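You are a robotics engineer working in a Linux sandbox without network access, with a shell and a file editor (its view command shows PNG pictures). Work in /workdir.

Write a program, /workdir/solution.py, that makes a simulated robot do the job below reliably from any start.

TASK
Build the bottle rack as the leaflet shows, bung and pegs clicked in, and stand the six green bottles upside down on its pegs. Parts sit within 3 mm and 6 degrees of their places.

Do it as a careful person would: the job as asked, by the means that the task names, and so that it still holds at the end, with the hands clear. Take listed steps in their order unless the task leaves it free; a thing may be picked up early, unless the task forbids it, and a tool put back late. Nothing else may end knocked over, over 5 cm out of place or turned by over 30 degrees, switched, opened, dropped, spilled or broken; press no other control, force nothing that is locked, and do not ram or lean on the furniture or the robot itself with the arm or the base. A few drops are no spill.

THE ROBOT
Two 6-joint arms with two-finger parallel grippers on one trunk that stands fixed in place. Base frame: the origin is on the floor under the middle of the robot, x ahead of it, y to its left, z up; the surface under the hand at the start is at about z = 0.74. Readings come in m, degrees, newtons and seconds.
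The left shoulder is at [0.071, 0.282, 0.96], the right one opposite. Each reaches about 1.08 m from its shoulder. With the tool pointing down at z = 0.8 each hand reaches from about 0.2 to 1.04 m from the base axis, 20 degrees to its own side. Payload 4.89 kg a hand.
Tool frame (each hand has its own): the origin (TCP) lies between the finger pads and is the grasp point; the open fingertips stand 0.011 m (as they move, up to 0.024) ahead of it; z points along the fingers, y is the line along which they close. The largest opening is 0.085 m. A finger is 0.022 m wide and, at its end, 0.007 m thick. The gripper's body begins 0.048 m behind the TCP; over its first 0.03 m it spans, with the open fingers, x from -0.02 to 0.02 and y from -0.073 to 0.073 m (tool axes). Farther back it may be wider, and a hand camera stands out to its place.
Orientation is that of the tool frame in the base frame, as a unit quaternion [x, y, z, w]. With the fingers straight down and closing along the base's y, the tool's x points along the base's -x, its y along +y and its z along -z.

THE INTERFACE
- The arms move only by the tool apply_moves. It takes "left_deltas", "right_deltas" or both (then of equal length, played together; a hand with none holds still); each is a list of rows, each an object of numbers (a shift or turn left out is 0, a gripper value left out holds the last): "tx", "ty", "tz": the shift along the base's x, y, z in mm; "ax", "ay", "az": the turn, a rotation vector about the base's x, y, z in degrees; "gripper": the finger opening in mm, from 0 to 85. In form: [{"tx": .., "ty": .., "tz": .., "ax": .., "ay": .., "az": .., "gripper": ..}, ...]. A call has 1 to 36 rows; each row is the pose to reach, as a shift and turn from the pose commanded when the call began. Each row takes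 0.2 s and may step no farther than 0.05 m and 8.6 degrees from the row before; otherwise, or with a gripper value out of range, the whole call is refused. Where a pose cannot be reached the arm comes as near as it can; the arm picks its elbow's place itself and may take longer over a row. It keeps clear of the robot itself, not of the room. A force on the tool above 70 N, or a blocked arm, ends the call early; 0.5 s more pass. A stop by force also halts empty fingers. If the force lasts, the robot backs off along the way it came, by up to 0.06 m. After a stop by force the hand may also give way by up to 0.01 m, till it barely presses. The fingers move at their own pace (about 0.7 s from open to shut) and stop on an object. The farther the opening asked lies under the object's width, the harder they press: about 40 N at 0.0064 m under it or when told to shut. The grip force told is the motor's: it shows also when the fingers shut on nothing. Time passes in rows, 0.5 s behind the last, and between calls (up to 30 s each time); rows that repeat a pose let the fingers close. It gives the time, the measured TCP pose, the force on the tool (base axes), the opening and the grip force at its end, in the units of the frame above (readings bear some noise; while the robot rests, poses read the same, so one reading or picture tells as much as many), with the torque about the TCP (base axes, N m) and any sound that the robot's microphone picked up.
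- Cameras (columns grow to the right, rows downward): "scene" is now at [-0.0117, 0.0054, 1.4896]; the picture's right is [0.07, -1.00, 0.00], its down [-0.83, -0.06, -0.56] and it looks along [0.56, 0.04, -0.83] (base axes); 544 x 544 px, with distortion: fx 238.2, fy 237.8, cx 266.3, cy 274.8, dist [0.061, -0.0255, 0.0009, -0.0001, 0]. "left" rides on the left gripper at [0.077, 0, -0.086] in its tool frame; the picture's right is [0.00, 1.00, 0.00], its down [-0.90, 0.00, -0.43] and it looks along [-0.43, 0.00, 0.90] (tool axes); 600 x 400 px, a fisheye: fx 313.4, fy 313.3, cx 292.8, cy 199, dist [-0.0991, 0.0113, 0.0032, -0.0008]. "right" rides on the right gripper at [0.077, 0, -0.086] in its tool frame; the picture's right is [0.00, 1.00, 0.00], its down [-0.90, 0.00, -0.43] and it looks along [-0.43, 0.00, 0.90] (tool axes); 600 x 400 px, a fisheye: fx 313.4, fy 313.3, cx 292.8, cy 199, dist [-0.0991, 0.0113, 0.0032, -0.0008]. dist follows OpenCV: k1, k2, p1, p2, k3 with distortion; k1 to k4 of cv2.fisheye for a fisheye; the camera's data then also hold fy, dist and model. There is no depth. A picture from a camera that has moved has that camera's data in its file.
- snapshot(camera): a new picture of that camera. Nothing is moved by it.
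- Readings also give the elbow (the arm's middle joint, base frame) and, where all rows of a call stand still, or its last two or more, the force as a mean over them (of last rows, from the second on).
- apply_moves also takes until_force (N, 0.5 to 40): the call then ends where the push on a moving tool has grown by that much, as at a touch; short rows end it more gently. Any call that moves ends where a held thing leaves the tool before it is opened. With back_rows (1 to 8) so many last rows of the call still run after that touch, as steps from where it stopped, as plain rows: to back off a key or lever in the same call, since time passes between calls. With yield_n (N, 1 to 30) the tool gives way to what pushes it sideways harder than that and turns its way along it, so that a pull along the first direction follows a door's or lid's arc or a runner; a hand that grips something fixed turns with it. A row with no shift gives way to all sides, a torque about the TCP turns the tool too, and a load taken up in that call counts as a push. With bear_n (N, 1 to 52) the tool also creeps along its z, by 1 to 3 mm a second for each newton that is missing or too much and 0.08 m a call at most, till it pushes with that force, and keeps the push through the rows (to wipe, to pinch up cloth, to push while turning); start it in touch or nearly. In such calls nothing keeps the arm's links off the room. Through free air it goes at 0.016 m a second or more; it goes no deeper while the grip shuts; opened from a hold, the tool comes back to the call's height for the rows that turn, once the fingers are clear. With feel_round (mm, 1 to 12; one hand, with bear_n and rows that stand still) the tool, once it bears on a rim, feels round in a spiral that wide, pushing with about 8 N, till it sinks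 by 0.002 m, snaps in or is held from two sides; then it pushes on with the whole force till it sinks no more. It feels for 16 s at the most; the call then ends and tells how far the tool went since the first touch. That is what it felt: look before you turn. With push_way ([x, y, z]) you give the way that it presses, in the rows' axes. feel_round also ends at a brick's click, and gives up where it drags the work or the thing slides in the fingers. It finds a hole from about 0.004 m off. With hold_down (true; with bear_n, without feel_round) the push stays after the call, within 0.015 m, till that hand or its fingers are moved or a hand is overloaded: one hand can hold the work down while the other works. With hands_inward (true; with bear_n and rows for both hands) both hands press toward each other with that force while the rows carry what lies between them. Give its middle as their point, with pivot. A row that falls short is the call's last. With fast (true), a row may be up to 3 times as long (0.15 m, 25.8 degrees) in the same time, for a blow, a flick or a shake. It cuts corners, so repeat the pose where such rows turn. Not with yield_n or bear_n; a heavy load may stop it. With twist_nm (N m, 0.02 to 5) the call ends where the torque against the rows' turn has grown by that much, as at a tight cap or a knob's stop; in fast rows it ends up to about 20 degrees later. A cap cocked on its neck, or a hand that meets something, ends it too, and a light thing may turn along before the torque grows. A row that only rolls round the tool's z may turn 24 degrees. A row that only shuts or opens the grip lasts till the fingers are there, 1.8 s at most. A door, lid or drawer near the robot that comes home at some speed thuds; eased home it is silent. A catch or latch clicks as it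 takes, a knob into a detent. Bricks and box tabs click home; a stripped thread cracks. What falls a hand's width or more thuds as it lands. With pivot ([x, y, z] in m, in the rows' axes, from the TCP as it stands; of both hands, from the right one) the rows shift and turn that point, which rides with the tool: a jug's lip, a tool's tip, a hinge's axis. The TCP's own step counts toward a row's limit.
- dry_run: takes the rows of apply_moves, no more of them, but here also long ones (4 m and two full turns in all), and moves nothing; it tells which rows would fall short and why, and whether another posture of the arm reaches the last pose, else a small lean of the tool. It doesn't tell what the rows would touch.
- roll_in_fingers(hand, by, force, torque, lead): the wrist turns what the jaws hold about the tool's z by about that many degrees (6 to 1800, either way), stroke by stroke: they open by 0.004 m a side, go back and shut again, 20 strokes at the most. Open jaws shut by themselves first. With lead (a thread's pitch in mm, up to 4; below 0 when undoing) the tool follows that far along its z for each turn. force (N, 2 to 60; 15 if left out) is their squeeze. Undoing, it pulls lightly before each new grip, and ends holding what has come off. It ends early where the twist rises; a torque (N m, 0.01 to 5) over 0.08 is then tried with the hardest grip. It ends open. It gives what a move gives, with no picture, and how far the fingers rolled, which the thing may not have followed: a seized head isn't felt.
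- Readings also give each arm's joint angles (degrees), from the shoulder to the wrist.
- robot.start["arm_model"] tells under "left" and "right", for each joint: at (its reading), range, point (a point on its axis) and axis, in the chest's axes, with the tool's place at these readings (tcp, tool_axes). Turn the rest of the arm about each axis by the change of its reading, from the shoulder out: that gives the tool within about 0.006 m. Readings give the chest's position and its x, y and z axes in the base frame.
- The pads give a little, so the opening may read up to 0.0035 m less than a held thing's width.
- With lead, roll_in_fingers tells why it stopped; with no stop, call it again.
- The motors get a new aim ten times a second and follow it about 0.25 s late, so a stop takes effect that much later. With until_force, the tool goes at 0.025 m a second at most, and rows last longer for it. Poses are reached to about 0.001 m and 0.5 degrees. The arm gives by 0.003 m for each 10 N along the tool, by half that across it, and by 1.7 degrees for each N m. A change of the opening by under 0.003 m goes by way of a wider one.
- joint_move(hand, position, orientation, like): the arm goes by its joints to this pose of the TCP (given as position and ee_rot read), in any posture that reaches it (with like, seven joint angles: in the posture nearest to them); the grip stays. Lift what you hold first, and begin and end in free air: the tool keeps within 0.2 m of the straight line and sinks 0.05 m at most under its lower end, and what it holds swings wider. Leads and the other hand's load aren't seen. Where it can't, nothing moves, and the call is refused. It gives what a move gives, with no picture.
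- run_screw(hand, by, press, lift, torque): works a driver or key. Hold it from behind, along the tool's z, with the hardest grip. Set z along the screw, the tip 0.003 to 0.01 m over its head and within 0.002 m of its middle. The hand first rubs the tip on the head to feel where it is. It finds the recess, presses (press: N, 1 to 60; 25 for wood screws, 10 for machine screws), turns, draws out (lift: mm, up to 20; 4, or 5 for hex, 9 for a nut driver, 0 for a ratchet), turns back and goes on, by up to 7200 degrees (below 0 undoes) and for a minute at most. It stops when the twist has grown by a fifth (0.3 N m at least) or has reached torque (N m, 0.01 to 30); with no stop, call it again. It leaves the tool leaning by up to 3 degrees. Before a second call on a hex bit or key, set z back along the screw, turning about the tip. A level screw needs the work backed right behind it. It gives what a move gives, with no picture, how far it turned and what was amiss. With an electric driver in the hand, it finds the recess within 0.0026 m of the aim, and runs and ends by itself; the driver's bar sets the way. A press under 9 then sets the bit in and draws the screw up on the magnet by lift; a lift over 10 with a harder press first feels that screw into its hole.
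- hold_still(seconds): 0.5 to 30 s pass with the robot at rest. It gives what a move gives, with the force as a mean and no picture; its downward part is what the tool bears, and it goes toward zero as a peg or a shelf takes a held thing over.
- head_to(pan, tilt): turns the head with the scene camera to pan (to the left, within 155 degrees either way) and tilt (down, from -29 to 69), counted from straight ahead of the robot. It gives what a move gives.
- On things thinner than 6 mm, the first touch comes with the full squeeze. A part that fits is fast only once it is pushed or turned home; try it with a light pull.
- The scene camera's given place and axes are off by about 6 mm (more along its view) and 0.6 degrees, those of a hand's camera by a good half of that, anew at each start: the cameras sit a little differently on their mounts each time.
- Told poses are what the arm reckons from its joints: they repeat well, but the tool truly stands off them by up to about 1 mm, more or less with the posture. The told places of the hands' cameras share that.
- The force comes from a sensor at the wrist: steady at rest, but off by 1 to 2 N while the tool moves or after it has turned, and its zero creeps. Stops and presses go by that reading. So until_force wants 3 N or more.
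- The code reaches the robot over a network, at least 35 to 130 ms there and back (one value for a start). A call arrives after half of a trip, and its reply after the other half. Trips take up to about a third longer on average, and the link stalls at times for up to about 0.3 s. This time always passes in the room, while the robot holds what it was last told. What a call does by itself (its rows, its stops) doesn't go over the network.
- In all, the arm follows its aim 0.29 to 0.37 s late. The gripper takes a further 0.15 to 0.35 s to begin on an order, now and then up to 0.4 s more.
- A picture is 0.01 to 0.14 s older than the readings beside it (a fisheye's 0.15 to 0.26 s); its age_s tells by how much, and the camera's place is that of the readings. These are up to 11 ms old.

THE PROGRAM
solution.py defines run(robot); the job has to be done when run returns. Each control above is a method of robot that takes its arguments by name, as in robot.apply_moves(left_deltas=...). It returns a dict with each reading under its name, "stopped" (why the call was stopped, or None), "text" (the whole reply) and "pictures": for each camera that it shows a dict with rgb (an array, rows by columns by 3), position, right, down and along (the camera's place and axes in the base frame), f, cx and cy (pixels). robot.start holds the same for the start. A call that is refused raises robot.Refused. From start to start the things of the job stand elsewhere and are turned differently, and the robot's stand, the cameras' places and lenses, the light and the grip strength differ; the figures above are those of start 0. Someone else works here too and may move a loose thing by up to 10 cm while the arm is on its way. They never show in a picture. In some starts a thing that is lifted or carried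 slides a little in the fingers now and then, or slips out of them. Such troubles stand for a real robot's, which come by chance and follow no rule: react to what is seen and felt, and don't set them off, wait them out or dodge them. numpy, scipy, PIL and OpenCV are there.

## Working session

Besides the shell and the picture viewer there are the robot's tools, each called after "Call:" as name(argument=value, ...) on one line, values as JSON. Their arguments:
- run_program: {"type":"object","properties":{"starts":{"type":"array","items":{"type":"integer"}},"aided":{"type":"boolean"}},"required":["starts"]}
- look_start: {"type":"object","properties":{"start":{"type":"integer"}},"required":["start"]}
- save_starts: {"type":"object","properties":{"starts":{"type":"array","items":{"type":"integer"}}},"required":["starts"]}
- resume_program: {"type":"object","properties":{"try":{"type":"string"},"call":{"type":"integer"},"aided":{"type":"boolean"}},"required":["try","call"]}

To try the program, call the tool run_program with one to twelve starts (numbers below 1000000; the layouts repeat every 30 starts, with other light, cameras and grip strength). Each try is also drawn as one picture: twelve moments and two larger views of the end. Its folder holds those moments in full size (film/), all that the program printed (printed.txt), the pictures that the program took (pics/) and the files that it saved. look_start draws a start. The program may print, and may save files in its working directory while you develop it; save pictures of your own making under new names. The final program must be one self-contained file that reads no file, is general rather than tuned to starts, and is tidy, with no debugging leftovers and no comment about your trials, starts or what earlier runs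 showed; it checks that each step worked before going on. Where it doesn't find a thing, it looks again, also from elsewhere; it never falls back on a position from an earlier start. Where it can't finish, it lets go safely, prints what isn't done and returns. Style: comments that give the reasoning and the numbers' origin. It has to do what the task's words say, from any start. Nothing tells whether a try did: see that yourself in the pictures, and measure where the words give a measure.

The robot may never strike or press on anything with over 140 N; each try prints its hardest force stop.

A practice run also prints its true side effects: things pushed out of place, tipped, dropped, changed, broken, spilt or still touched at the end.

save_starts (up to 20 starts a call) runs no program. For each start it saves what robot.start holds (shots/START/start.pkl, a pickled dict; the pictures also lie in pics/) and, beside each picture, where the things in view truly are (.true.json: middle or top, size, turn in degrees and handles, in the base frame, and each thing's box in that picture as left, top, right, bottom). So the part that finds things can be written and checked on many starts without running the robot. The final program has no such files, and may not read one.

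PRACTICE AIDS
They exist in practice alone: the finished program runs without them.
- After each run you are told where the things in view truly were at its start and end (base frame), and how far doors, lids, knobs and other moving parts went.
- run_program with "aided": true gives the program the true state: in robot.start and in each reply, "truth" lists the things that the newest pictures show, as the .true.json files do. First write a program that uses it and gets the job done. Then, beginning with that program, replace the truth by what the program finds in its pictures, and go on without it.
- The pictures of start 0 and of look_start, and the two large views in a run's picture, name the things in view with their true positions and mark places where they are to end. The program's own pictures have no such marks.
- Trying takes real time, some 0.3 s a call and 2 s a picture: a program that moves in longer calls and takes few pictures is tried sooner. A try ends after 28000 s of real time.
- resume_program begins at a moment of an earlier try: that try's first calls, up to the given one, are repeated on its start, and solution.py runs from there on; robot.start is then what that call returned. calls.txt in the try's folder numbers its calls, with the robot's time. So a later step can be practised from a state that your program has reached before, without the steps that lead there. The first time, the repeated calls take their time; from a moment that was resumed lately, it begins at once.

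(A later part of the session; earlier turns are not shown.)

Call:
run_program(starts=[32,36,86,80,39,60,41], aided=true)

```text
start 32: the program ran to its end; ended at 71 s after 24 calls; force stops 0; side effects: drier bung is still touched; picture: runs/023_start32/film.png
truly, at the start (base frame, m): drip pan middle [0.705, 0.125, 0.749], turned -90.0 degrees; peg rail middle [0.685, -0.098, 0.755], turned 0.0 degrees; peg rail middle [0.685, -0.174, 0.755], turned 0.0 degrees; stubby beer bottle middle [0.547, 0.5, 0.819], turned -165.0 degrees; stubby beer bottle middle [0.602, 0.386, 0.819], turned -116.0 degrees; stubby beer bottle middle [0.686, 0.516, 0.819], turned -131.0 degrees; stubby beer bottle middle [0.533, 0.161, 0.815], turned 101.0 degrees; stubby beer bottle middle [0.795, 0.551, 0.819], turned 100.0 degrees; stubby beer bottle middle [0.789, 0.371, 0.819], turned -51.0 degrees; drain bung middle [0.834, -0.045, 0.752], turned -88.0 degrees; bottle peg middle [0.652, -0.346, 0.78], turned -75.0 degrees; bottle peg middle [0.615, -0.245, 0.784], turned -75.0 degrees; bottle peg middle [0.967, -0.141, 0.78], turned -166.0 degrees; bottle peg middle [0.892, -0.308, 0.78], turned -83.0 degrees; bottle peg middle [0.757, -0.236, 0.784], turned 98.0 degrees; bottle peg middle [0.912, -0.149, 0.78], turned 61.0 degrees
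truly, at the end (base frame, m): drip pan middle [0.705, 0.125, 0.749], turned -90.0 degrees; peg rail middle [0.685, -0.097, 0.755], turned 0.0 degrees; peg rail middle [0.685, -0.173, 0.755], turned 0.0 degrees; stubby beer bottle middle [0.547, 0.5, 0.819], turned -165.0 degrees; stubby beer bottle middle [0.602, 0.386, 0.819], turned -116.0 degrees; stubby beer bottle middle [0.686, 0.516, 0.819], turned -131.0 degrees; stubby beer bottle middle [0.533, 0.161, 0.815], turned 101.0 degrees; stubby beer bottle middle [0.795, 0.551, 0.819], turned 100.0 degrees; stubby beer bottle middle [0.789, 0.371, 0.819], turned -51.0 degrees; drain bung middle [0.706, 0.079, 0.757], turned -78.0 degrees; bottle peg middle [0.652, -0.346, 0.78], turned -75.0 degrees; bottle peg middle [0.616, -0.244, 0.784], turned -75.0 degrees; bottle peg middle [0.967, -0.141, 0.78], turned -166.0 degrees; bottle peg middle [0.892, -0.308, 0.78], turned -83.0 degrees; bottle peg middle [0.758, -0.235, 0.784], turned 98.0 degrees; bottle peg middle [0.912, -0.149, 0.78], turned 61.0 degrees
24 cut short

start 36: the program ran to its end; ended at 186 s after 63 calls; force stops 0; side effects: drier bung is still touched; picture: runs/023_start36/film.png
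truly, at the start (base frame, m): drip pan middle [0.701, 0.089, 0.749], turned -82.0 degrees; peg rail middle [0.685, -0.148, 0.755], turned 0.0 degrees; peg rail middle [0.666, -0.221, 0.755], turned 180.0 degrees; stubby beer bottle middle [0.548, 0.443, 0.819], turned -125.0 degrees; stubby beer bottle middle [0.647, 0.46, 0.819], turned 73.0 degrees; stubby beer bottle middle [0.752, 0.498, 0.819], turned -138.0 degrees; stubby beer bottle middle [0.524, 0.01, 0.815], turned 101.0 degrees; stubby beer bottle middle [0.668, 0.317, 0.819], turned 128.0 degrees; stubby beer bottle middle [0.768, 0.308, 0.819], turned 171.0 degrees; drain bung middle [0.536, -0.074, 0.752], turned 22.0 degrees; bottle peg middle [0.554, -0.413, 0.78], turned -137.0 degrees; bottle peg middle [0.878, -0.22, 0.78], turned -1.0 degrees; bottle peg middle [0.896, -0.376, 0.78], turned 135.0 degrees; bottle peg middle [0.802, -0.423, 0.78], turned -180.0 degrees; bottle peg middle [0.555, -0.303, 0.784], turned 97.0 degrees; bottle peg middle [0.651, -0.277, 0.784], turned 9.0 degrees
truly, at the end (base frame, m): drip pan middle [0.702, 0.089, 0.749], turned -82.0 degrees; peg rail middle [0.685, -0.148, 0.755], turned 0.0 degrees; peg rail middle [0.666, -0.221, 0.755], turned 180.0 degrees; stubby beer bottle middle [0.548, 0.443, 0.819], turned -125.0 degrees; stubby beer bottle middle [0.647, 0.46, 0.819], turned 73.0 degrees; stubby beer bottle middle [0.752, 0.498, 0.819], turned -138.0 degrees; stubby beer bottle middle [0.524, 0.01, 0.815], turned 101.0 degrees; stubby beer bottle middle [0.668, 0.317, 0.819], turned 128.0 degrees; stubby beer bottle middle [0.768, 0.308, 0.819], turned 171.0 degrees; drain bung middle [0.708, 0.044, 0.757], turned 72.0 degrees; bottle peg middle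 [0.554, -0.413, 0.78], turned -137.0 degrees; bottle peg middle [0.878, -0.22, 0.78], turned -1.0 degrees; bottle peg middle [0.896, -0.376, 0.78], turned 135.0 degrees; bottle peg middle [0.802, -0.423, 0.78], turned -180.0 degrees; bottle peg middle [0.555, -0.303, 0.784], turned 97.0 degrees; bottle peg middle [0.651, -0.277, 0.784], turned 9.0 degrees
18 Setback: the right hand missed a bung.
39 DROP bung right [0.71 0.04 0.8 ]
63 cut short

start 86: the program ran to its end; ended at 490 s after 231 calls; force stops 0; side effects: none; picture: runs/023_start86/film.png
truly, at the start (base frame, m): drip pan middle [0.728, -0.035, 0.749], turned -87.0 degrees; peg rail middle [0.735, -0.298, 0.755], turned 0.0 degrees; peg rail middle [0.735, -0.374, 0.755], turned 0.0 degrees; stubby beer bottle middle [0.627, 0.258, 0.819], turned 120.0 degrees; stubby beer bottle middle [0.553, -0.083, 0.815], turned -139.0 degrees; stubby beer bottle middle [0.638, 0.357, 0.819], turned -143.0 degrees; stubby beer bottle middle [0.746, 0.253, 0.819], turned -172.0 degrees; stubby beer bottle middle [0.749, 0.372, 0.819], turned 61.0 degrees; stubby beer bottle middle [0.87, 0.242, 0.819], turned -173.0 degrees; drain bung middle [0.935, -0.551, 0.752], turned -130.0 degrees; bottle peg middle [0.547, -0.48, 0.78], turned 20.0 degrees; bottle peg middle [0.722, -0.579, 0.78], turned -166.0 degrees; bottle peg middle [0.548, -0.336, 0.78], turned -7.0 degrees; bottle peg middle [0.612, -0.441, 0.784], turned 42.0 degrees; bottle peg middle [0.975, -0.378, 0.78], turned -62.0 degrees; bottle peg middle [0.576, -0.206, 0.78], turned 119.0 degrees
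truly, at the end (base frame, m): drip pan middle [0.728, -0.035, 0.749], turned -87.0 degrees; peg rail middle [0.735, -0.302, 0.755], turned -2.0 degrees; peg rail middle [0.735, -0.374, 0.755], turned 0.0 degrees; stubby beer bottle middle [0.627, 0.258, 0.819], turned 120.0 degrees; stubby beer bottle middle [0.553, -0.083, 0.815], turned -139.0 degrees; stubby beer bottle middle [0.638, 0.357, 0.819], turned -143.0 degrees; stubby beer bottle middle [0.746, 0.253, 0.819], turned -172.0 degrees; stubby beer bottle middle [0.749, 0.372, 0.819], turned 61.0 degrees; stubby beer bottle middle [0.87, 0.242, 0.819], turned -173.0 degrees; drain bung middle [0.811, -0.25, 0.752], turned -96.0 degrees; bottle peg middle [0.547, -0.48, 0.78], turned 20.0 degrees; bottle peg middle [0.722, -0.579, 0.78], turned -166.0 degrees; bottle peg middle [0.548, -0.336, 0.78], turned -7.0 degrees; bottle peg middle [0.612, -0.441, 0.784], turned 42.0 degrees; bottle peg middle [0.975, -0.378, 0.78], turned -62.0 degrees; bottle peg middle [0.576, -0.206, 0.78], turned 119.0 degrees
16 Setback: a bung is not where it was seen.
35 DROP bung right [ 0.73 -0.08  0.83]
89 DROP bung right [ 0.75 -0.12  0.83]
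108 Setback: something is in the way of the right hand.
126 Setback: something is in the way of the right hand.
144 Setback: something is in the way of the right hand.
162 Setback: something is in the way of the right hand.
231 cut short

start 80: the program ran to its end; ended at 839 s after 231 calls; force stops 0; side effects: none; picture: runs/023_start80/film.png
truly, at the start (base frame, m): drip pan middle [0.74, -0.019, 0.749], turned -85.0 degrees; peg rail middle [0.685, -0.248, 0.755], turned 0.0 degrees; peg rail middle [0.685, -0.324, 0.755], turned 0.0 degrees; stubby beer bottle middle [0.563, 0.111, 0.815], turned 96.0 degrees; stubby beer bottle middle [0.539, -0.001, 0.815], turned 121.0 degrees; stubby beer bottle middle [0.534, 0.249, 0.819], turned 6.0 degrees; stubby beer bottle middle [0.668, 0.254, 0.819], turned -158.0 degrees; stubby beer bottle middle [0.617, 0.406, 0.819], turned 66.0 degrees; stubby beer bottle middle [0.784, 0.29, 0.819], turned 98.0 degrees; drain bung middle [0.711, -0.395, 0.756], turned 129.0 degrees; bottle peg middle [0.539, -0.425, 0.784], turned 10.0 degrees; bottle peg middle [0.84, -0.546, 0.78], turned 48.0 degrees; bottle peg middle [0.641, -0.419, 0.784], turned -33.0 degrees; bottle peg middle [0.641, -0.539, 0.78], turned 72.0 degrees; bottle peg middle [0.535, -0.115, 0.78], turned 88.0 degrees; bottle peg middle [0.774, -0.576, 0.78], turned 53.0 degrees
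truly, at the end (base frame, m): drip pan middle [0.925, -0.219, 0.763], turned -159.0 degrees; peg rail middle [0.687, -0.249, 0.755], turned 0.0 degrees; peg rail middle [0.685, -0.324, 0.755], turned 0.0 degrees; stubby beer bottle middle [0.563, 0.111, 0.815], turned 96.0 degrees; stubby beer bottle middle [0.539, -0.001, 0.815], turned 121.0 degrees; stubby beer bottle middle [0.534, 0.249, 0.819], turned 6.0 degrees; stubby beer bottle middle [0.668, 0.254, 0.819], turned -158.0 degrees; stubby beer bottle middle [0.617, 0.406, 0.819], turned 66.0 degrees; stubby beer bottle middle [0.784, 0.29, 0.819], turned 98.0 degrees; drain bung middle [0.967, -0.329, 0.749], turned 31.0 degrees; bottle peg middle [0.539, -0.425, 0.784], turned 10.0 degrees; bottle peg middle [0.84, -0.546, 0.78], turned 48.0 degrees; bottle peg middle [0.641, -0.419, 0.784], turned -33.0 degrees; bottle peg middle [0.641, -0.539, 0.78], turned 72.0 degrees; bottle peg middle [0.535, -0.115, 0.78], turned 88.0 degrees; bottle peg middle [0.774, -0.576, 0.78], turned 53.0 degrees
21 DROP bung right [ 0.75 -0.06  0.8 ]
41 DROP bung right [ 0.74 -0.06  0.83]
77 Setback: something is in the way of the right hand.
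90 DROP bung right [ 0.74 -0.06  0.83]
122 Setback: a close look shows no bung where one was seen.
135 Setback: a close look shows no bung where one was seen.
158 Setback: no bung is within sight and reach.
171 Setback: a close look shows no bung where one was seen.
200 Setback: a close look shows no bung where one was seen.
231 cut short

start 39: the program ran to its end; ended at 269 s after 124 calls; force stops 0; side effects: drier bung is still touched; picture: runs/023_start39/film.png
truly, at the start (base frame, m): drip pan middle [0.444, 0.072, 0.749], turned -83.0 degrees; peg rail middle [0.535, -0.148, 0.755], turned 0.0 degrees; peg rail middle [0.535, -0.224, 0.755], turned 0.0 degrees; stubby beer bottle middle [0.383, 0.465, 0.819], turned 62.0 degrees; stubby beer bottle middle [0.422, 0.325, 0.819], turned -81.0 degrees; stubby beer bottle middle [0.635, 0.36, 0.819], turned -70.0 degrees; stubby beer bottle middle [0.527, 0.35, 0.819], turned 124.0 degrees; stubby beer bottle middle [0.604, 0.492, 0.819], turned 29.0 degrees; stubby beer bottle middle [0.623, 0.165, 0.815], turned 33.0 degrees; drain bung middle [0.697, -0.086, 0.752], turned -106.0 degrees; bottle peg middle [0.499, -0.455, 0.78], turned -85.0 degrees; bottle peg middle [0.636, -0.405, 0.78], turned 24.0 degrees; bottle peg middle [0.437, -0.305, 0.784], turned 111.0 degrees; bottle peg middle [0.351, -0.125, 0.78], turned -1.0 degrees; bottle peg middle [0.551, -0.404, 0.78], turned -95.0 degrees; bottle peg middle [0.678, -0.333, 0.784], turned -109.0 degrees
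truly, at the end (base frame, m): drip pan middle [0.445, 0.072, 0.749], turned -83.0 degrees; peg rail middle [0.535, -0.148, 0.755], turned 0.0 degrees; peg rail middle [0.535, -0.224, 0.755], turned 0.0 degrees; stubby beer bottle middle [0.383, 0.465, 0.819], turned 62.0 degrees; stubby beer bottle middle [0.422, 0.325, 0.819], turned -81.0 degrees; stubby beer bottle middle [0.635, 0.36, 0.819], turned -70.0 degrees; stubby beer bottle middle [0.527, 0.35, 0.819], turned 124.0 degrees; stubby beer bottle middle [0.604, 0.492, 0.819], turned 29.0 degrees; stubby beer bottle middle [0.623, 0.165, 0.815], turned 33.0 degrees; drain bung middle [0.45, 0.027, 0.757], turned 132.0 degrees; bottle peg middle [0.499, -0.455, 0.78], turned -85.0 degrees; bottle peg middle [0.636, -0.405, 0.78], turned 24.0 degrees; bottle peg middle [0.437, -0.305, 0.784], turned 111.0 degrees; bottle peg middle [0.351, -0.125, 0.78], turned -1.0 degrees; bottle peg middle [0.551, -0.404, 0.78], turned -95.0 degrees; bottle peg middle [0.678, -0.333, 0.784], turned -109.0 degrees
22 Setback: a bung is not where it was seen.
77 DROP bung right [0.45 0.03 0.79]
99 DROP bung right [0.45 0.03 0.79]
124 cut short

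start 60: the program ran to its end; ended at 643 s after 231 calls; force stops 0; side effects: none; picture: runs/023_start60/film.png
truly, at the start (base frame, m): drip pan middle [0.735, 0.105, 0.749], turned -87.0 degrees; peg rail middle [0.735, -0.148, 0.755], turned 0.0 degrees; peg rail middle [0.735, -0.224, 0.755], turned 0.0 degrees; stubby beer bottle middle [0.627, 0.515, 0.819], turned -136.0 degrees; stubby beer bottle middle [0.69, 0.388, 0.819], turned 70.0 degrees; stubby beer bottle middle [0.729, 0.473, 0.819], turned 88.0 degrees; stubby beer bottle middle [0.564, 0.149, 0.815], turned 95.0 degrees; stubby beer bottle middle [0.609, 0.412, 0.819], turned -87.0 degrees; stubby beer bottle middle [0.818, 0.357, 0.819], turned 39.0 degrees; drain bung middle [0.657, -0.31, 0.756], turned 167.0 degrees; bottle peg middle [1.011, -0.22, 0.78], turned 38.0 degrees; bottle peg middle [0.707, -0.418, 0.78], turned 144.0 degrees; bottle peg middle [0.75, -0.278, 0.784], turned -164.0 degrees; bottle peg middle [0.812, -0.302, 0.784], turned 178.0 degrees; bottle peg middle [0.903, -0.03, 0.78], turned 91.0 degrees; bottle peg middle [1.007, -0.316, 0.78], turned -93.0 degrees
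truly, at the end (base frame, m): drip pan middle [0.735, 0.105, 0.749], turned -87.0 degrees; peg rail middle [0.735, -0.148, 0.755], turned 0.0 degrees; peg rail middle [0.735, -0.224, 0.755], turned 0.0 degrees; stubby beer bottle middle [0.627, 0.515, 0.819], turned -136.0 degrees; stubby beer bottle middle [0.69, 0.388, 0.819], turned 70.0 degrees; stubby beer bottle middle [0.729, 0.473, 0.819], turned 88.0 degrees; stubby beer bottle middle [0.564, 0.149, 0.815], turned 95.0 degrees; stubby beer bottle middle [0.609, 0.412, 0.819], turned -87.0 degrees; stubby beer bottle middle [0.818, 0.357, 0.819], turned 39.0 degrees; drain bung middle [0.676, -0.184, 0.753], turned 156.0 degrees; bottle peg middle [1.011, -0.22, 0.78], turned 38.0 degrees; bottle peg middle [0.707, -0.418, 0.78], turned 144.0 degrees; bottle peg middle [0.75, -0.278, 0.784], turned -164.0 degrees; bottle peg middle [0.812, -0.302, 0.784], turned 178.0 degrees; bottle peg middle [0.903, -0.03, 0.78], turned 91.0 degrees; bottle peg middle [1.007, -0.316, 0.78], turned -93.0 degrees
19 DROP bung right [0.74 0.06 0.83]
73 DROP bung right [ 0.81 -0.21  0.88]
93 DROP bung right [0.74 0.06 0.83]
130 DROP bung right [ 0.7  -0.09  0.83]
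147 Setback: a bung is not where it was seen.
163 Setback: a bung is not where it was seen.
179 Setback: a bung is not where it was seen.
195 Setback: a bung is not where it was seen.
231 cut short

start 41: the program ran to its end; ended at 519 s after 231 calls; force stops 0; side effects: none; picture: runs/023_start41/film.png
truly, at the start (base frame, m): drip pan middle [0.556, 0.014, 0.749], turned 180.0 degrees; peg rail middle [0.535, -0.148, 0.755], turned 0.0 degrees; peg rail middle [0.535, -0.224, 0.755], turned 0.0 degrees; stubby beer bottle middle [0.41, 0.33, 0.819], turned 75.0 degrees; stubby beer bottle middle [0.676, 0.211, 0.815], turned 179.0 degrees; stubby beer bottle middle [0.611, 0.452, 0.819], turned -71.0 degrees; stubby beer bottle middle [0.491, 0.443, 0.819], turned 125.0 degrees; stubby beer bottle middle [0.518, 0.214, 0.815], turned -11.0 degrees; stubby beer bottle middle [0.598, 0.369, 0.819], turned 83.0 degrees; drain bung middle [0.763, -0.227, 0.752], turned -23.0 degrees; bottle peg middle [0.507, -0.41, 0.78], turned -3.0 degrees; bottle peg middle [0.425, -0.467, 0.78], turned -137.0 degrees; bottle peg middle [0.355, -0.329, 0.78], turned -26.0 degrees; bottle peg middle [0.561, -0.337, 0.784], turned -45.0 degrees; bottle peg middle [0.617, -0.453, 0.78], turned 26.0 degrees; bottle peg middle [0.856, -0.234, 0.78], turned -90.0 degrees
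truly, at the end (base frame, m): drip pan middle [0.556, 0.014, 0.749], turned 180.0 degrees; peg rail middle [0.535, -0.148, 0.755], turned 0.0 degrees; peg rail middle [0.535, -0.224, 0.755], turned 0.0 degrees; stubby beer bottle middle [0.41, 0.33, 0.819], turned 75.0 degrees; stubby beer bottle middle [0.676, 0.211, 0.815], turned 179.0 degrees; stubby beer bottle middle [0.611, 0.452, 0.819], turned -71.0 degrees; stubby beer bottle middle [0.491, 0.443, 0.819], turned 125.0 degrees; stubby beer bottle middle [0.518, 0.214, 0.815], turned -11.0 degrees; stubby beer bottle middle [0.598, 0.369, 0.819], turned 83.0 degrees; drain bung middle [0.766, -0.353, 0.752], turned -122.0 degrees; bottle peg middle [0.507, -0.41, 0.78], turned -3.0 degrees; bottle peg middle [0.425, -0.467, 0.78], turned -137.0 degrees; bottle peg middle [0.355, -0.329, 0.78], turned -26.0 degrees; bottle peg middle [0.561, -0.337, 0.784], turned -45.0 degrees; bottle peg middle [0.617, -0.453, 0.78], turned 26.0 degrees; bottle peg middle [0.856, -0.234, 0.78], turned -90.0 degrees
19 DROP bung right [ 0.62 -0.09  0.82]
90 DROP bung right [ 0.64 -0.17  0.83]
144 DROP bung right [ 0.59 -0.11  0.83]
161 Setback: a bung is not where it was seen.
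177 Setback: a bung is not where it was seen.
230 DROP bung right [ 0.68 -0.24  0.82]
231 cut short
```

```bash
cd /workdir && ls && wc -l src/*.py && ls runs | tail -20
```

```text
dev
pics
runs
shots
solution.py
src
start0
view
  105 src/a_head.py
  159 src/b_things.py
  391 src/c_vision.py
  240 src/e_arm.py
  239 src/f_bench.py
  369 src/g_job.py
 1503 total
017_start2
017_start4
017_start5
017_start6
017_start8
018_start11
018_start12
018_start15
018_start2
018_start4
018_start5
018_start6
018_start8
023_start32
023_start36
023_start39
023_start41
023_start60
023_start80
023_start86
```

```bash
cd /workdir && cat src/a_head.py src/b_things.py
```

```text
"""Build the bottle rack as the leaflet shows and stand six bottles upside down on its pegs.

The leaflet's order is: bung, both rails, the pegs of the rail that lies to the left of the way from
the pan's middle to its drain, the other rail's pegs, and then the bottles, row by row in that order.

The right hand builds. The left hand lifts each bottle by its neck and holds it out level, and the
right hand takes it by its base, which turns it over without a hand having to go low among the others.
Things are found by laying their outlines on the hand cameras' pictures, and are looked at again from
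just above before every grasp and every placing.

Lengths are in m and angles in degrees unless said otherwise. Sizes of things were measured in the
pictures; those of the hand come from the robot's description.
"""
import contextlib
import copy
import itertools
from collections import namedtuple

import cv2
import numpy as np
from scipy import ndimage
from scipy.spatial.distance import cdist
from scipy.spatial.transform import Rotation

UP = np.array([0.0, 0.0, 1.0])
TABLE_Z = 0.74
FLOOR = 0.004                         # thickness of the floors of the pan and the trays
REACH = (0.25, -0.72, 1.15, 0.72)     # x0, y0, x1, y1 of what the hands can reach
CAMERA_AT = np.array([0.077, 0.0, -0.086])
CAMERA_ALONG = np.array([-0.43, 0.0, 0.903])

# Places in the pan, whose x runs from its middle to its drain, and on a rail, whose x runs along it.
DRAIN_AT = np.array([0.046, 0.0, 0.009])
BUNG_SEAT = np.array([0.046, 0.0, 0.005])
RAIL_SEATS = ((0.0, 0.052, FLOOR), (0.0, -0.052, FLOOR))
STUDS = (0.0, -0.092, 0.092)
PEG_SEAT_Z = 0.014
BOTTLE_SEAT_Z = 0.013                 # a bottle's mouth rests on the foot of its peg


class Setback(Exception):
    """A step went wrong in a way that looking again and retrying may cure."""


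# Geometry


def unit(v):
    return np.asarray(v, float) / np.linalg.norm(v)


def about(axis, degrees):
    return Rotation.from_euler(axis, degrees, degrees=True).as_matrix()


def angle_between(axes, other_axes):
    return np.degrees(Rotation.from_matrix(axes @ other_axes.T).magnitude())


def heading_of(v):
    return float(np.degrees(np.arctan2(v[1], v[0])))


def wrap(degrees, period=360.0):
    return (degrees + period / 2) % period - period / 2


def apart(a, b):
    """Distance seen from above."""
    return float(np.hypot(a[0] - b[0], a[1] - b[1]))


def square(centre, reach):
    return np.r_[centre[:2] - reach, centre[:2] + reach]


def axes_along(way):
    """Axes whose z points this way and whose y is level."""
    return about("ZY", [heading_of(way), np.degrees(np.arccos(np.clip(way[2], -1, 1)))])


def pose_at(position, yaw, slant=0.0, swing=0.0):
    """A tool pose as six numbers. From fingers straight down, the tool is slanted about its
    closing line toward the heading yaw (the camera trails behind), then swung sideways."""
    return np.r_[position, yaw, slant, swing].astype(float)


def axes_of(pose):
    return about("ZXY", [pose[3], pose[5], -pose[4]]) * [-1.0, 1.0, -1.0]


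def pose_of(position, axes):
    yaw, swing, slant = Rotation.from_matrix(axes * [-1.0, 1.0, -1.0]).as_euler("ZXY", degrees=True)
    return pose_at(position, yaw, -slant, swing)


def shifted(pose, by):
    return pose + np.r_[by, 0, 0, 0]


def clearance(spheres, others, slack=0.0):
    """Least distance between two sets of spheres, given as rows (x, y, z, radius),
    if the others may stand off sideways by the slack."""
    beside = np.maximum(cdist(spheres[:, :2], others[:, :2]) - slack, 0)
    return float((np.hypot(beside, spheres[:, 2:3] - others[:, 2]) - spheres[:, 3:] - others[:, 3]).min(initial=1))


# The things


def turned_piece(profile, x=0.0):
    """Points on a convex solid of revolution, from (radius, height) pairs in mm."""
    angles = np.linspace(0, 2 * np.pi, 24, endpoint=False)
    return np.array([(x + r * np.cos(a) / 1000, r * np.sin(a) / 1000, z / 1000) for r, z in profile for a in angles])


def plate(length, width, z, corner=0.0):
    """Points round a level rectangle with rounded corners."""
    return np.vstack([turned_piece([(corner * 1000, 0)]) + (x * (length / 2 - corner), y * (width / 2 - corner), z)
                      for x in (1, -1) for y in (1, -1)])


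class Kind:
    """A kind of thing: the cue that sets it off in a picture, the match that a true one exceeds, its
    outline as convex pieces above the middle of its foot, spheres (x, y, z, radius) that cover it, and
    the faces that show instead of that outline when its y points up, it is upside down, or its y points down."""

    def __init__(self, name, cue, least_match, pieces, spheres, faces=()):
        self.name, self.cue, self.least_match, self.faces = name, cue, least_match, faces
        self.pieces, self.points, self.spheres = pieces, np.vstack([*pieces, *faces]), np.reshape(spheres, (-1, 4))
        self.radius, self.height = self.points[:, 1].max(), self.points[:, 2].max()


PAN = Kind("pan", "light", 0.7, [plate(0.2965, 0.200, 0.0175, 0.016)],
           [(0.146 * x, 0.098 * y, 0.014, 0.004) for run in np.linspace(-1, 1, 35)
            for x, y in ((run, 1), (run, -1), (1, run), (-1, run))])
DRAIN = Kind("drain", "dark", 0.4, [turned_piece([(6.8, 0)])], [])
RAIL = Kind("rail", "plain", 0.5,
            [plate(0.2633, 0.0451, 0.0132)] + [turned_piece([(4.2, 15.5), (4.2, 21)], x) for x in STUDS],
            [(x, y, 0.007, 0.007) for x in np.linspace(-0.125, 0.125, 29) for y in (-0.017, 0, 0.017)]
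            + [(x, 0, 0.018, 0.005) for x in STUDS],
            [plate(0.2633, 0.0128, 0.0225)[:, [0, 2, 1]] + UP * 0.007, plate(0.2633, 0.0451, 0.0005),
             plate(0.2633, 0.0128, -0.0225)[:, [0, 2, 1]] + UP * 0.007])
BUNG = Kind("bung", "dark", 0.5,
            [turned_piece([(5, 0), (6.5, 2), (6.5, 7)]), turned_piece([(11, 6.5), (10.8, 9.5)]),
             turned_piece([(6, 10), (6, 23.2)])],
            [(0, 0, 0.0105, 0.011), (0, 0, 0.018, 0.007)])
PEG = Kind("peg", "red", 0.45,
           [turned_piece([(14.6, 0.3), (14.7, 11.6)]), turned_piece([(7.1, 11), (7.1, 66), (3, 79.2)])],
           [(0, 0, 0.010, 0.016)] + [(0, 0, z, 0.008) for z in (0.03, 0.04, 0.05, 0.06, 0.072)])
BOTTLE = Kind("bottle", "green", 0.45,
              [turned_piece([(24.5, 1), (26.6, 3), (26.8, 86), (24.8, 96), (20, 106), (13, 118)]),
               turned_piece([(12.7, 118), (12.4, 149.5)])],
              [(0, 0, z, 0.029) for z in (0.025, 0.045, 0.07, 0.09)] + [(0, 0, z, 0.016) for z in (0.12, 0.138)]
              + [(x, y, 0.012, 0.015) for x in (0.011, -0.011) for y in (0.011, -0.011)])
# An A3 sheet that leans back by 22 degrees on a tent-shaped stand.
LEAFLET = Kind("leaflet", "light", 0.65, [(plate(0.297, 0.42, 0) + (0.1485, 0, 0)) @ about("y", 68)],
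               [(0.11 + side * (0.088 - 0.4 * z), y, z, 0.024) for side in (1, -1)
                for y in np.linspace(-0.19, 0.19, 13) for z in np.linspace(0.01, 0.26, 9)])
PADS = Kind("open finger pads", "edge", 0.7,
            [np.vstack([plate(0.022, 0.0375, side * y, 0.004)[:, [0, 2, 1]] for y in (0.0425, 0.0493)])
             + UP * (0.011 - 0.0375 / 2) for side in (1, -1)], [])
ROUND = (BUNG, PEG, BOTTLE)


class Thing:
    """Where a thing is believed to be: the middle of its foot, and its axes."""

    def __init__(self, kind, foot, axes=np.eye(3)):
        self.kind, self.foot, self.axes = kind, np.array(foot, float), axes
        self.match = self.seen = 0.0
        self.lost = False           # it has left the fingers and has not been seen since
        self.tumbled = False        # it may lie in any way, which takes a close look to tell

    def at(self, local):
        return self.foot + np.asarray(local) @ self.axes.T

    def along(self, height):
        return self.at(UP * height)

    @property
    def middle(self):
        return self.along(self.kind.height / 2)

    @property
    def yaw(self):
        return heading_of(self.axes[:, 0])

    @property
    def tilt(self):
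        return float(np.degrees(np.arccos(np.clip(self.axes[2, 2], -1, 1))))

    @property
    def lowest(self):
        return self.at(self.kind.points)[:, 2].min()

    @property
    def convincing(self):
        return self.match > self.kind.least_match

    @property
    def certain(self):
        return self.match > self.kind.least_match + 0.15

    def pieces(self):
        pieces, faces = self.kind.pieces, self.kind.faces
        if faces and self.tilt > 50:
            pieces = [faces[1]] if self.tilt > 130 else [faces[0 if self.axes[2, 1] > 0 else 2]] + pieces[1:]
        return [self.at(piece) for piece in pieces]

    def spheres(self):
        return np.c_[self.at(self.kind.spheres[:, :3]), self.kind.spheres[:, 3]]

    def carried(self, origin, axes):
        """The thing as seen from outside the frame (origin, axes) in which it is given."""
        return Thing(self.kind, origin + axes @ self.foot, axes @ self.axes)

    def relative_to(self, origin, axes):
        return self.carried(-axes.T @ origin, axes.T)

    def turned(self, turn, pivot):
        return self.carried(pivot - turn @ pivot, turn)

    def put_on(self, point):
        """The thing as it is turned now, with its middle over the point and resting at its height."""
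        return Thing(self.kind, self.foot + point - np.r_[self.middle[:2], self.lowest], self.axes)

    def become(self, other):
        self.foot, self.axes, self.lost = other.foot, other.axes, False


def spheres_of(things):
    return np.vstack([np.empty((0, 4))] + [thing.spheres() for thing in things])


def fingertip(gap):
    """How far the fingertips stand ahead of the TCP: they swing on 57 mm links,
    from 24 mm when shut to 11 mm when fully open."""
    return 0.024 - 0.057 + np.sqrt(0.057 ** 2 - (gap / 2 - 0.005) ** 2)


def hand_pieces(gap):
    """What a hand's camera sees of it, as convex pieces in the tool frame: fingers, links and palm."""
    tip, half = fingertip(gap), gap / 2
    outlines = [(0.0115, [(half, tip), (half + 0.008, tip), (half + 0.014, tip - 0.018),
                          (half + 0.014, tip - 0.04), (half, tip - 0.04)]),
                (0.019, [(half + 0.001, tip - 0.038), (half + 0.034, tip - 0.038), (0.075, -0.07),
                         (0.075, -0.085), (0.006, -0.085)]),
                (0.021, [(0, -0.055), (0.03, -0.055), (0.03, -0.085), (0, -0.085)])]
    return [np.array([(x, side * y, z) for y, z in outline for x in (depth, -depth)])
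            for depth, outline in outlines for side in (1, -1)]


def hand_spheres(gap):
    """Spheres that cover a hand, in the tool frame: camera, body, and then the fingers with their links."""
    tip, half = fingertip(gap), gap / 2
    spheres = [(0.082, 0, -0.100, 0.020), (0.055, 0, -0.115, 0.014), (-0.042, 0, -0.104, 0.026),
               (0, 0, -0.075, 0.028), (0, 0, -0.115, 0.040), (0, 0, -0.160, 0.042), (0, 0, -0.200, 0.042)]
    for side in (1, -1):
        spheres += [(x, side * (half + 0.004), tip - 0.004, 0.004) for x in (0.0075, 0, -0.0075)]
        spheres += [(x, side * (half + 0.005), tip - back, 0.007) for x in (0.005, -0.005) for back in (0.016, 0.029)]
        spheres += [(0, side * (half + 0.017), tip - 0.052, 0.017),
                    (0, side * (half / 2 + 0.037), -0.054, 0.017), (0, side * 0.055, -0.078, 0.018)]
    return np.array(spheres)
```

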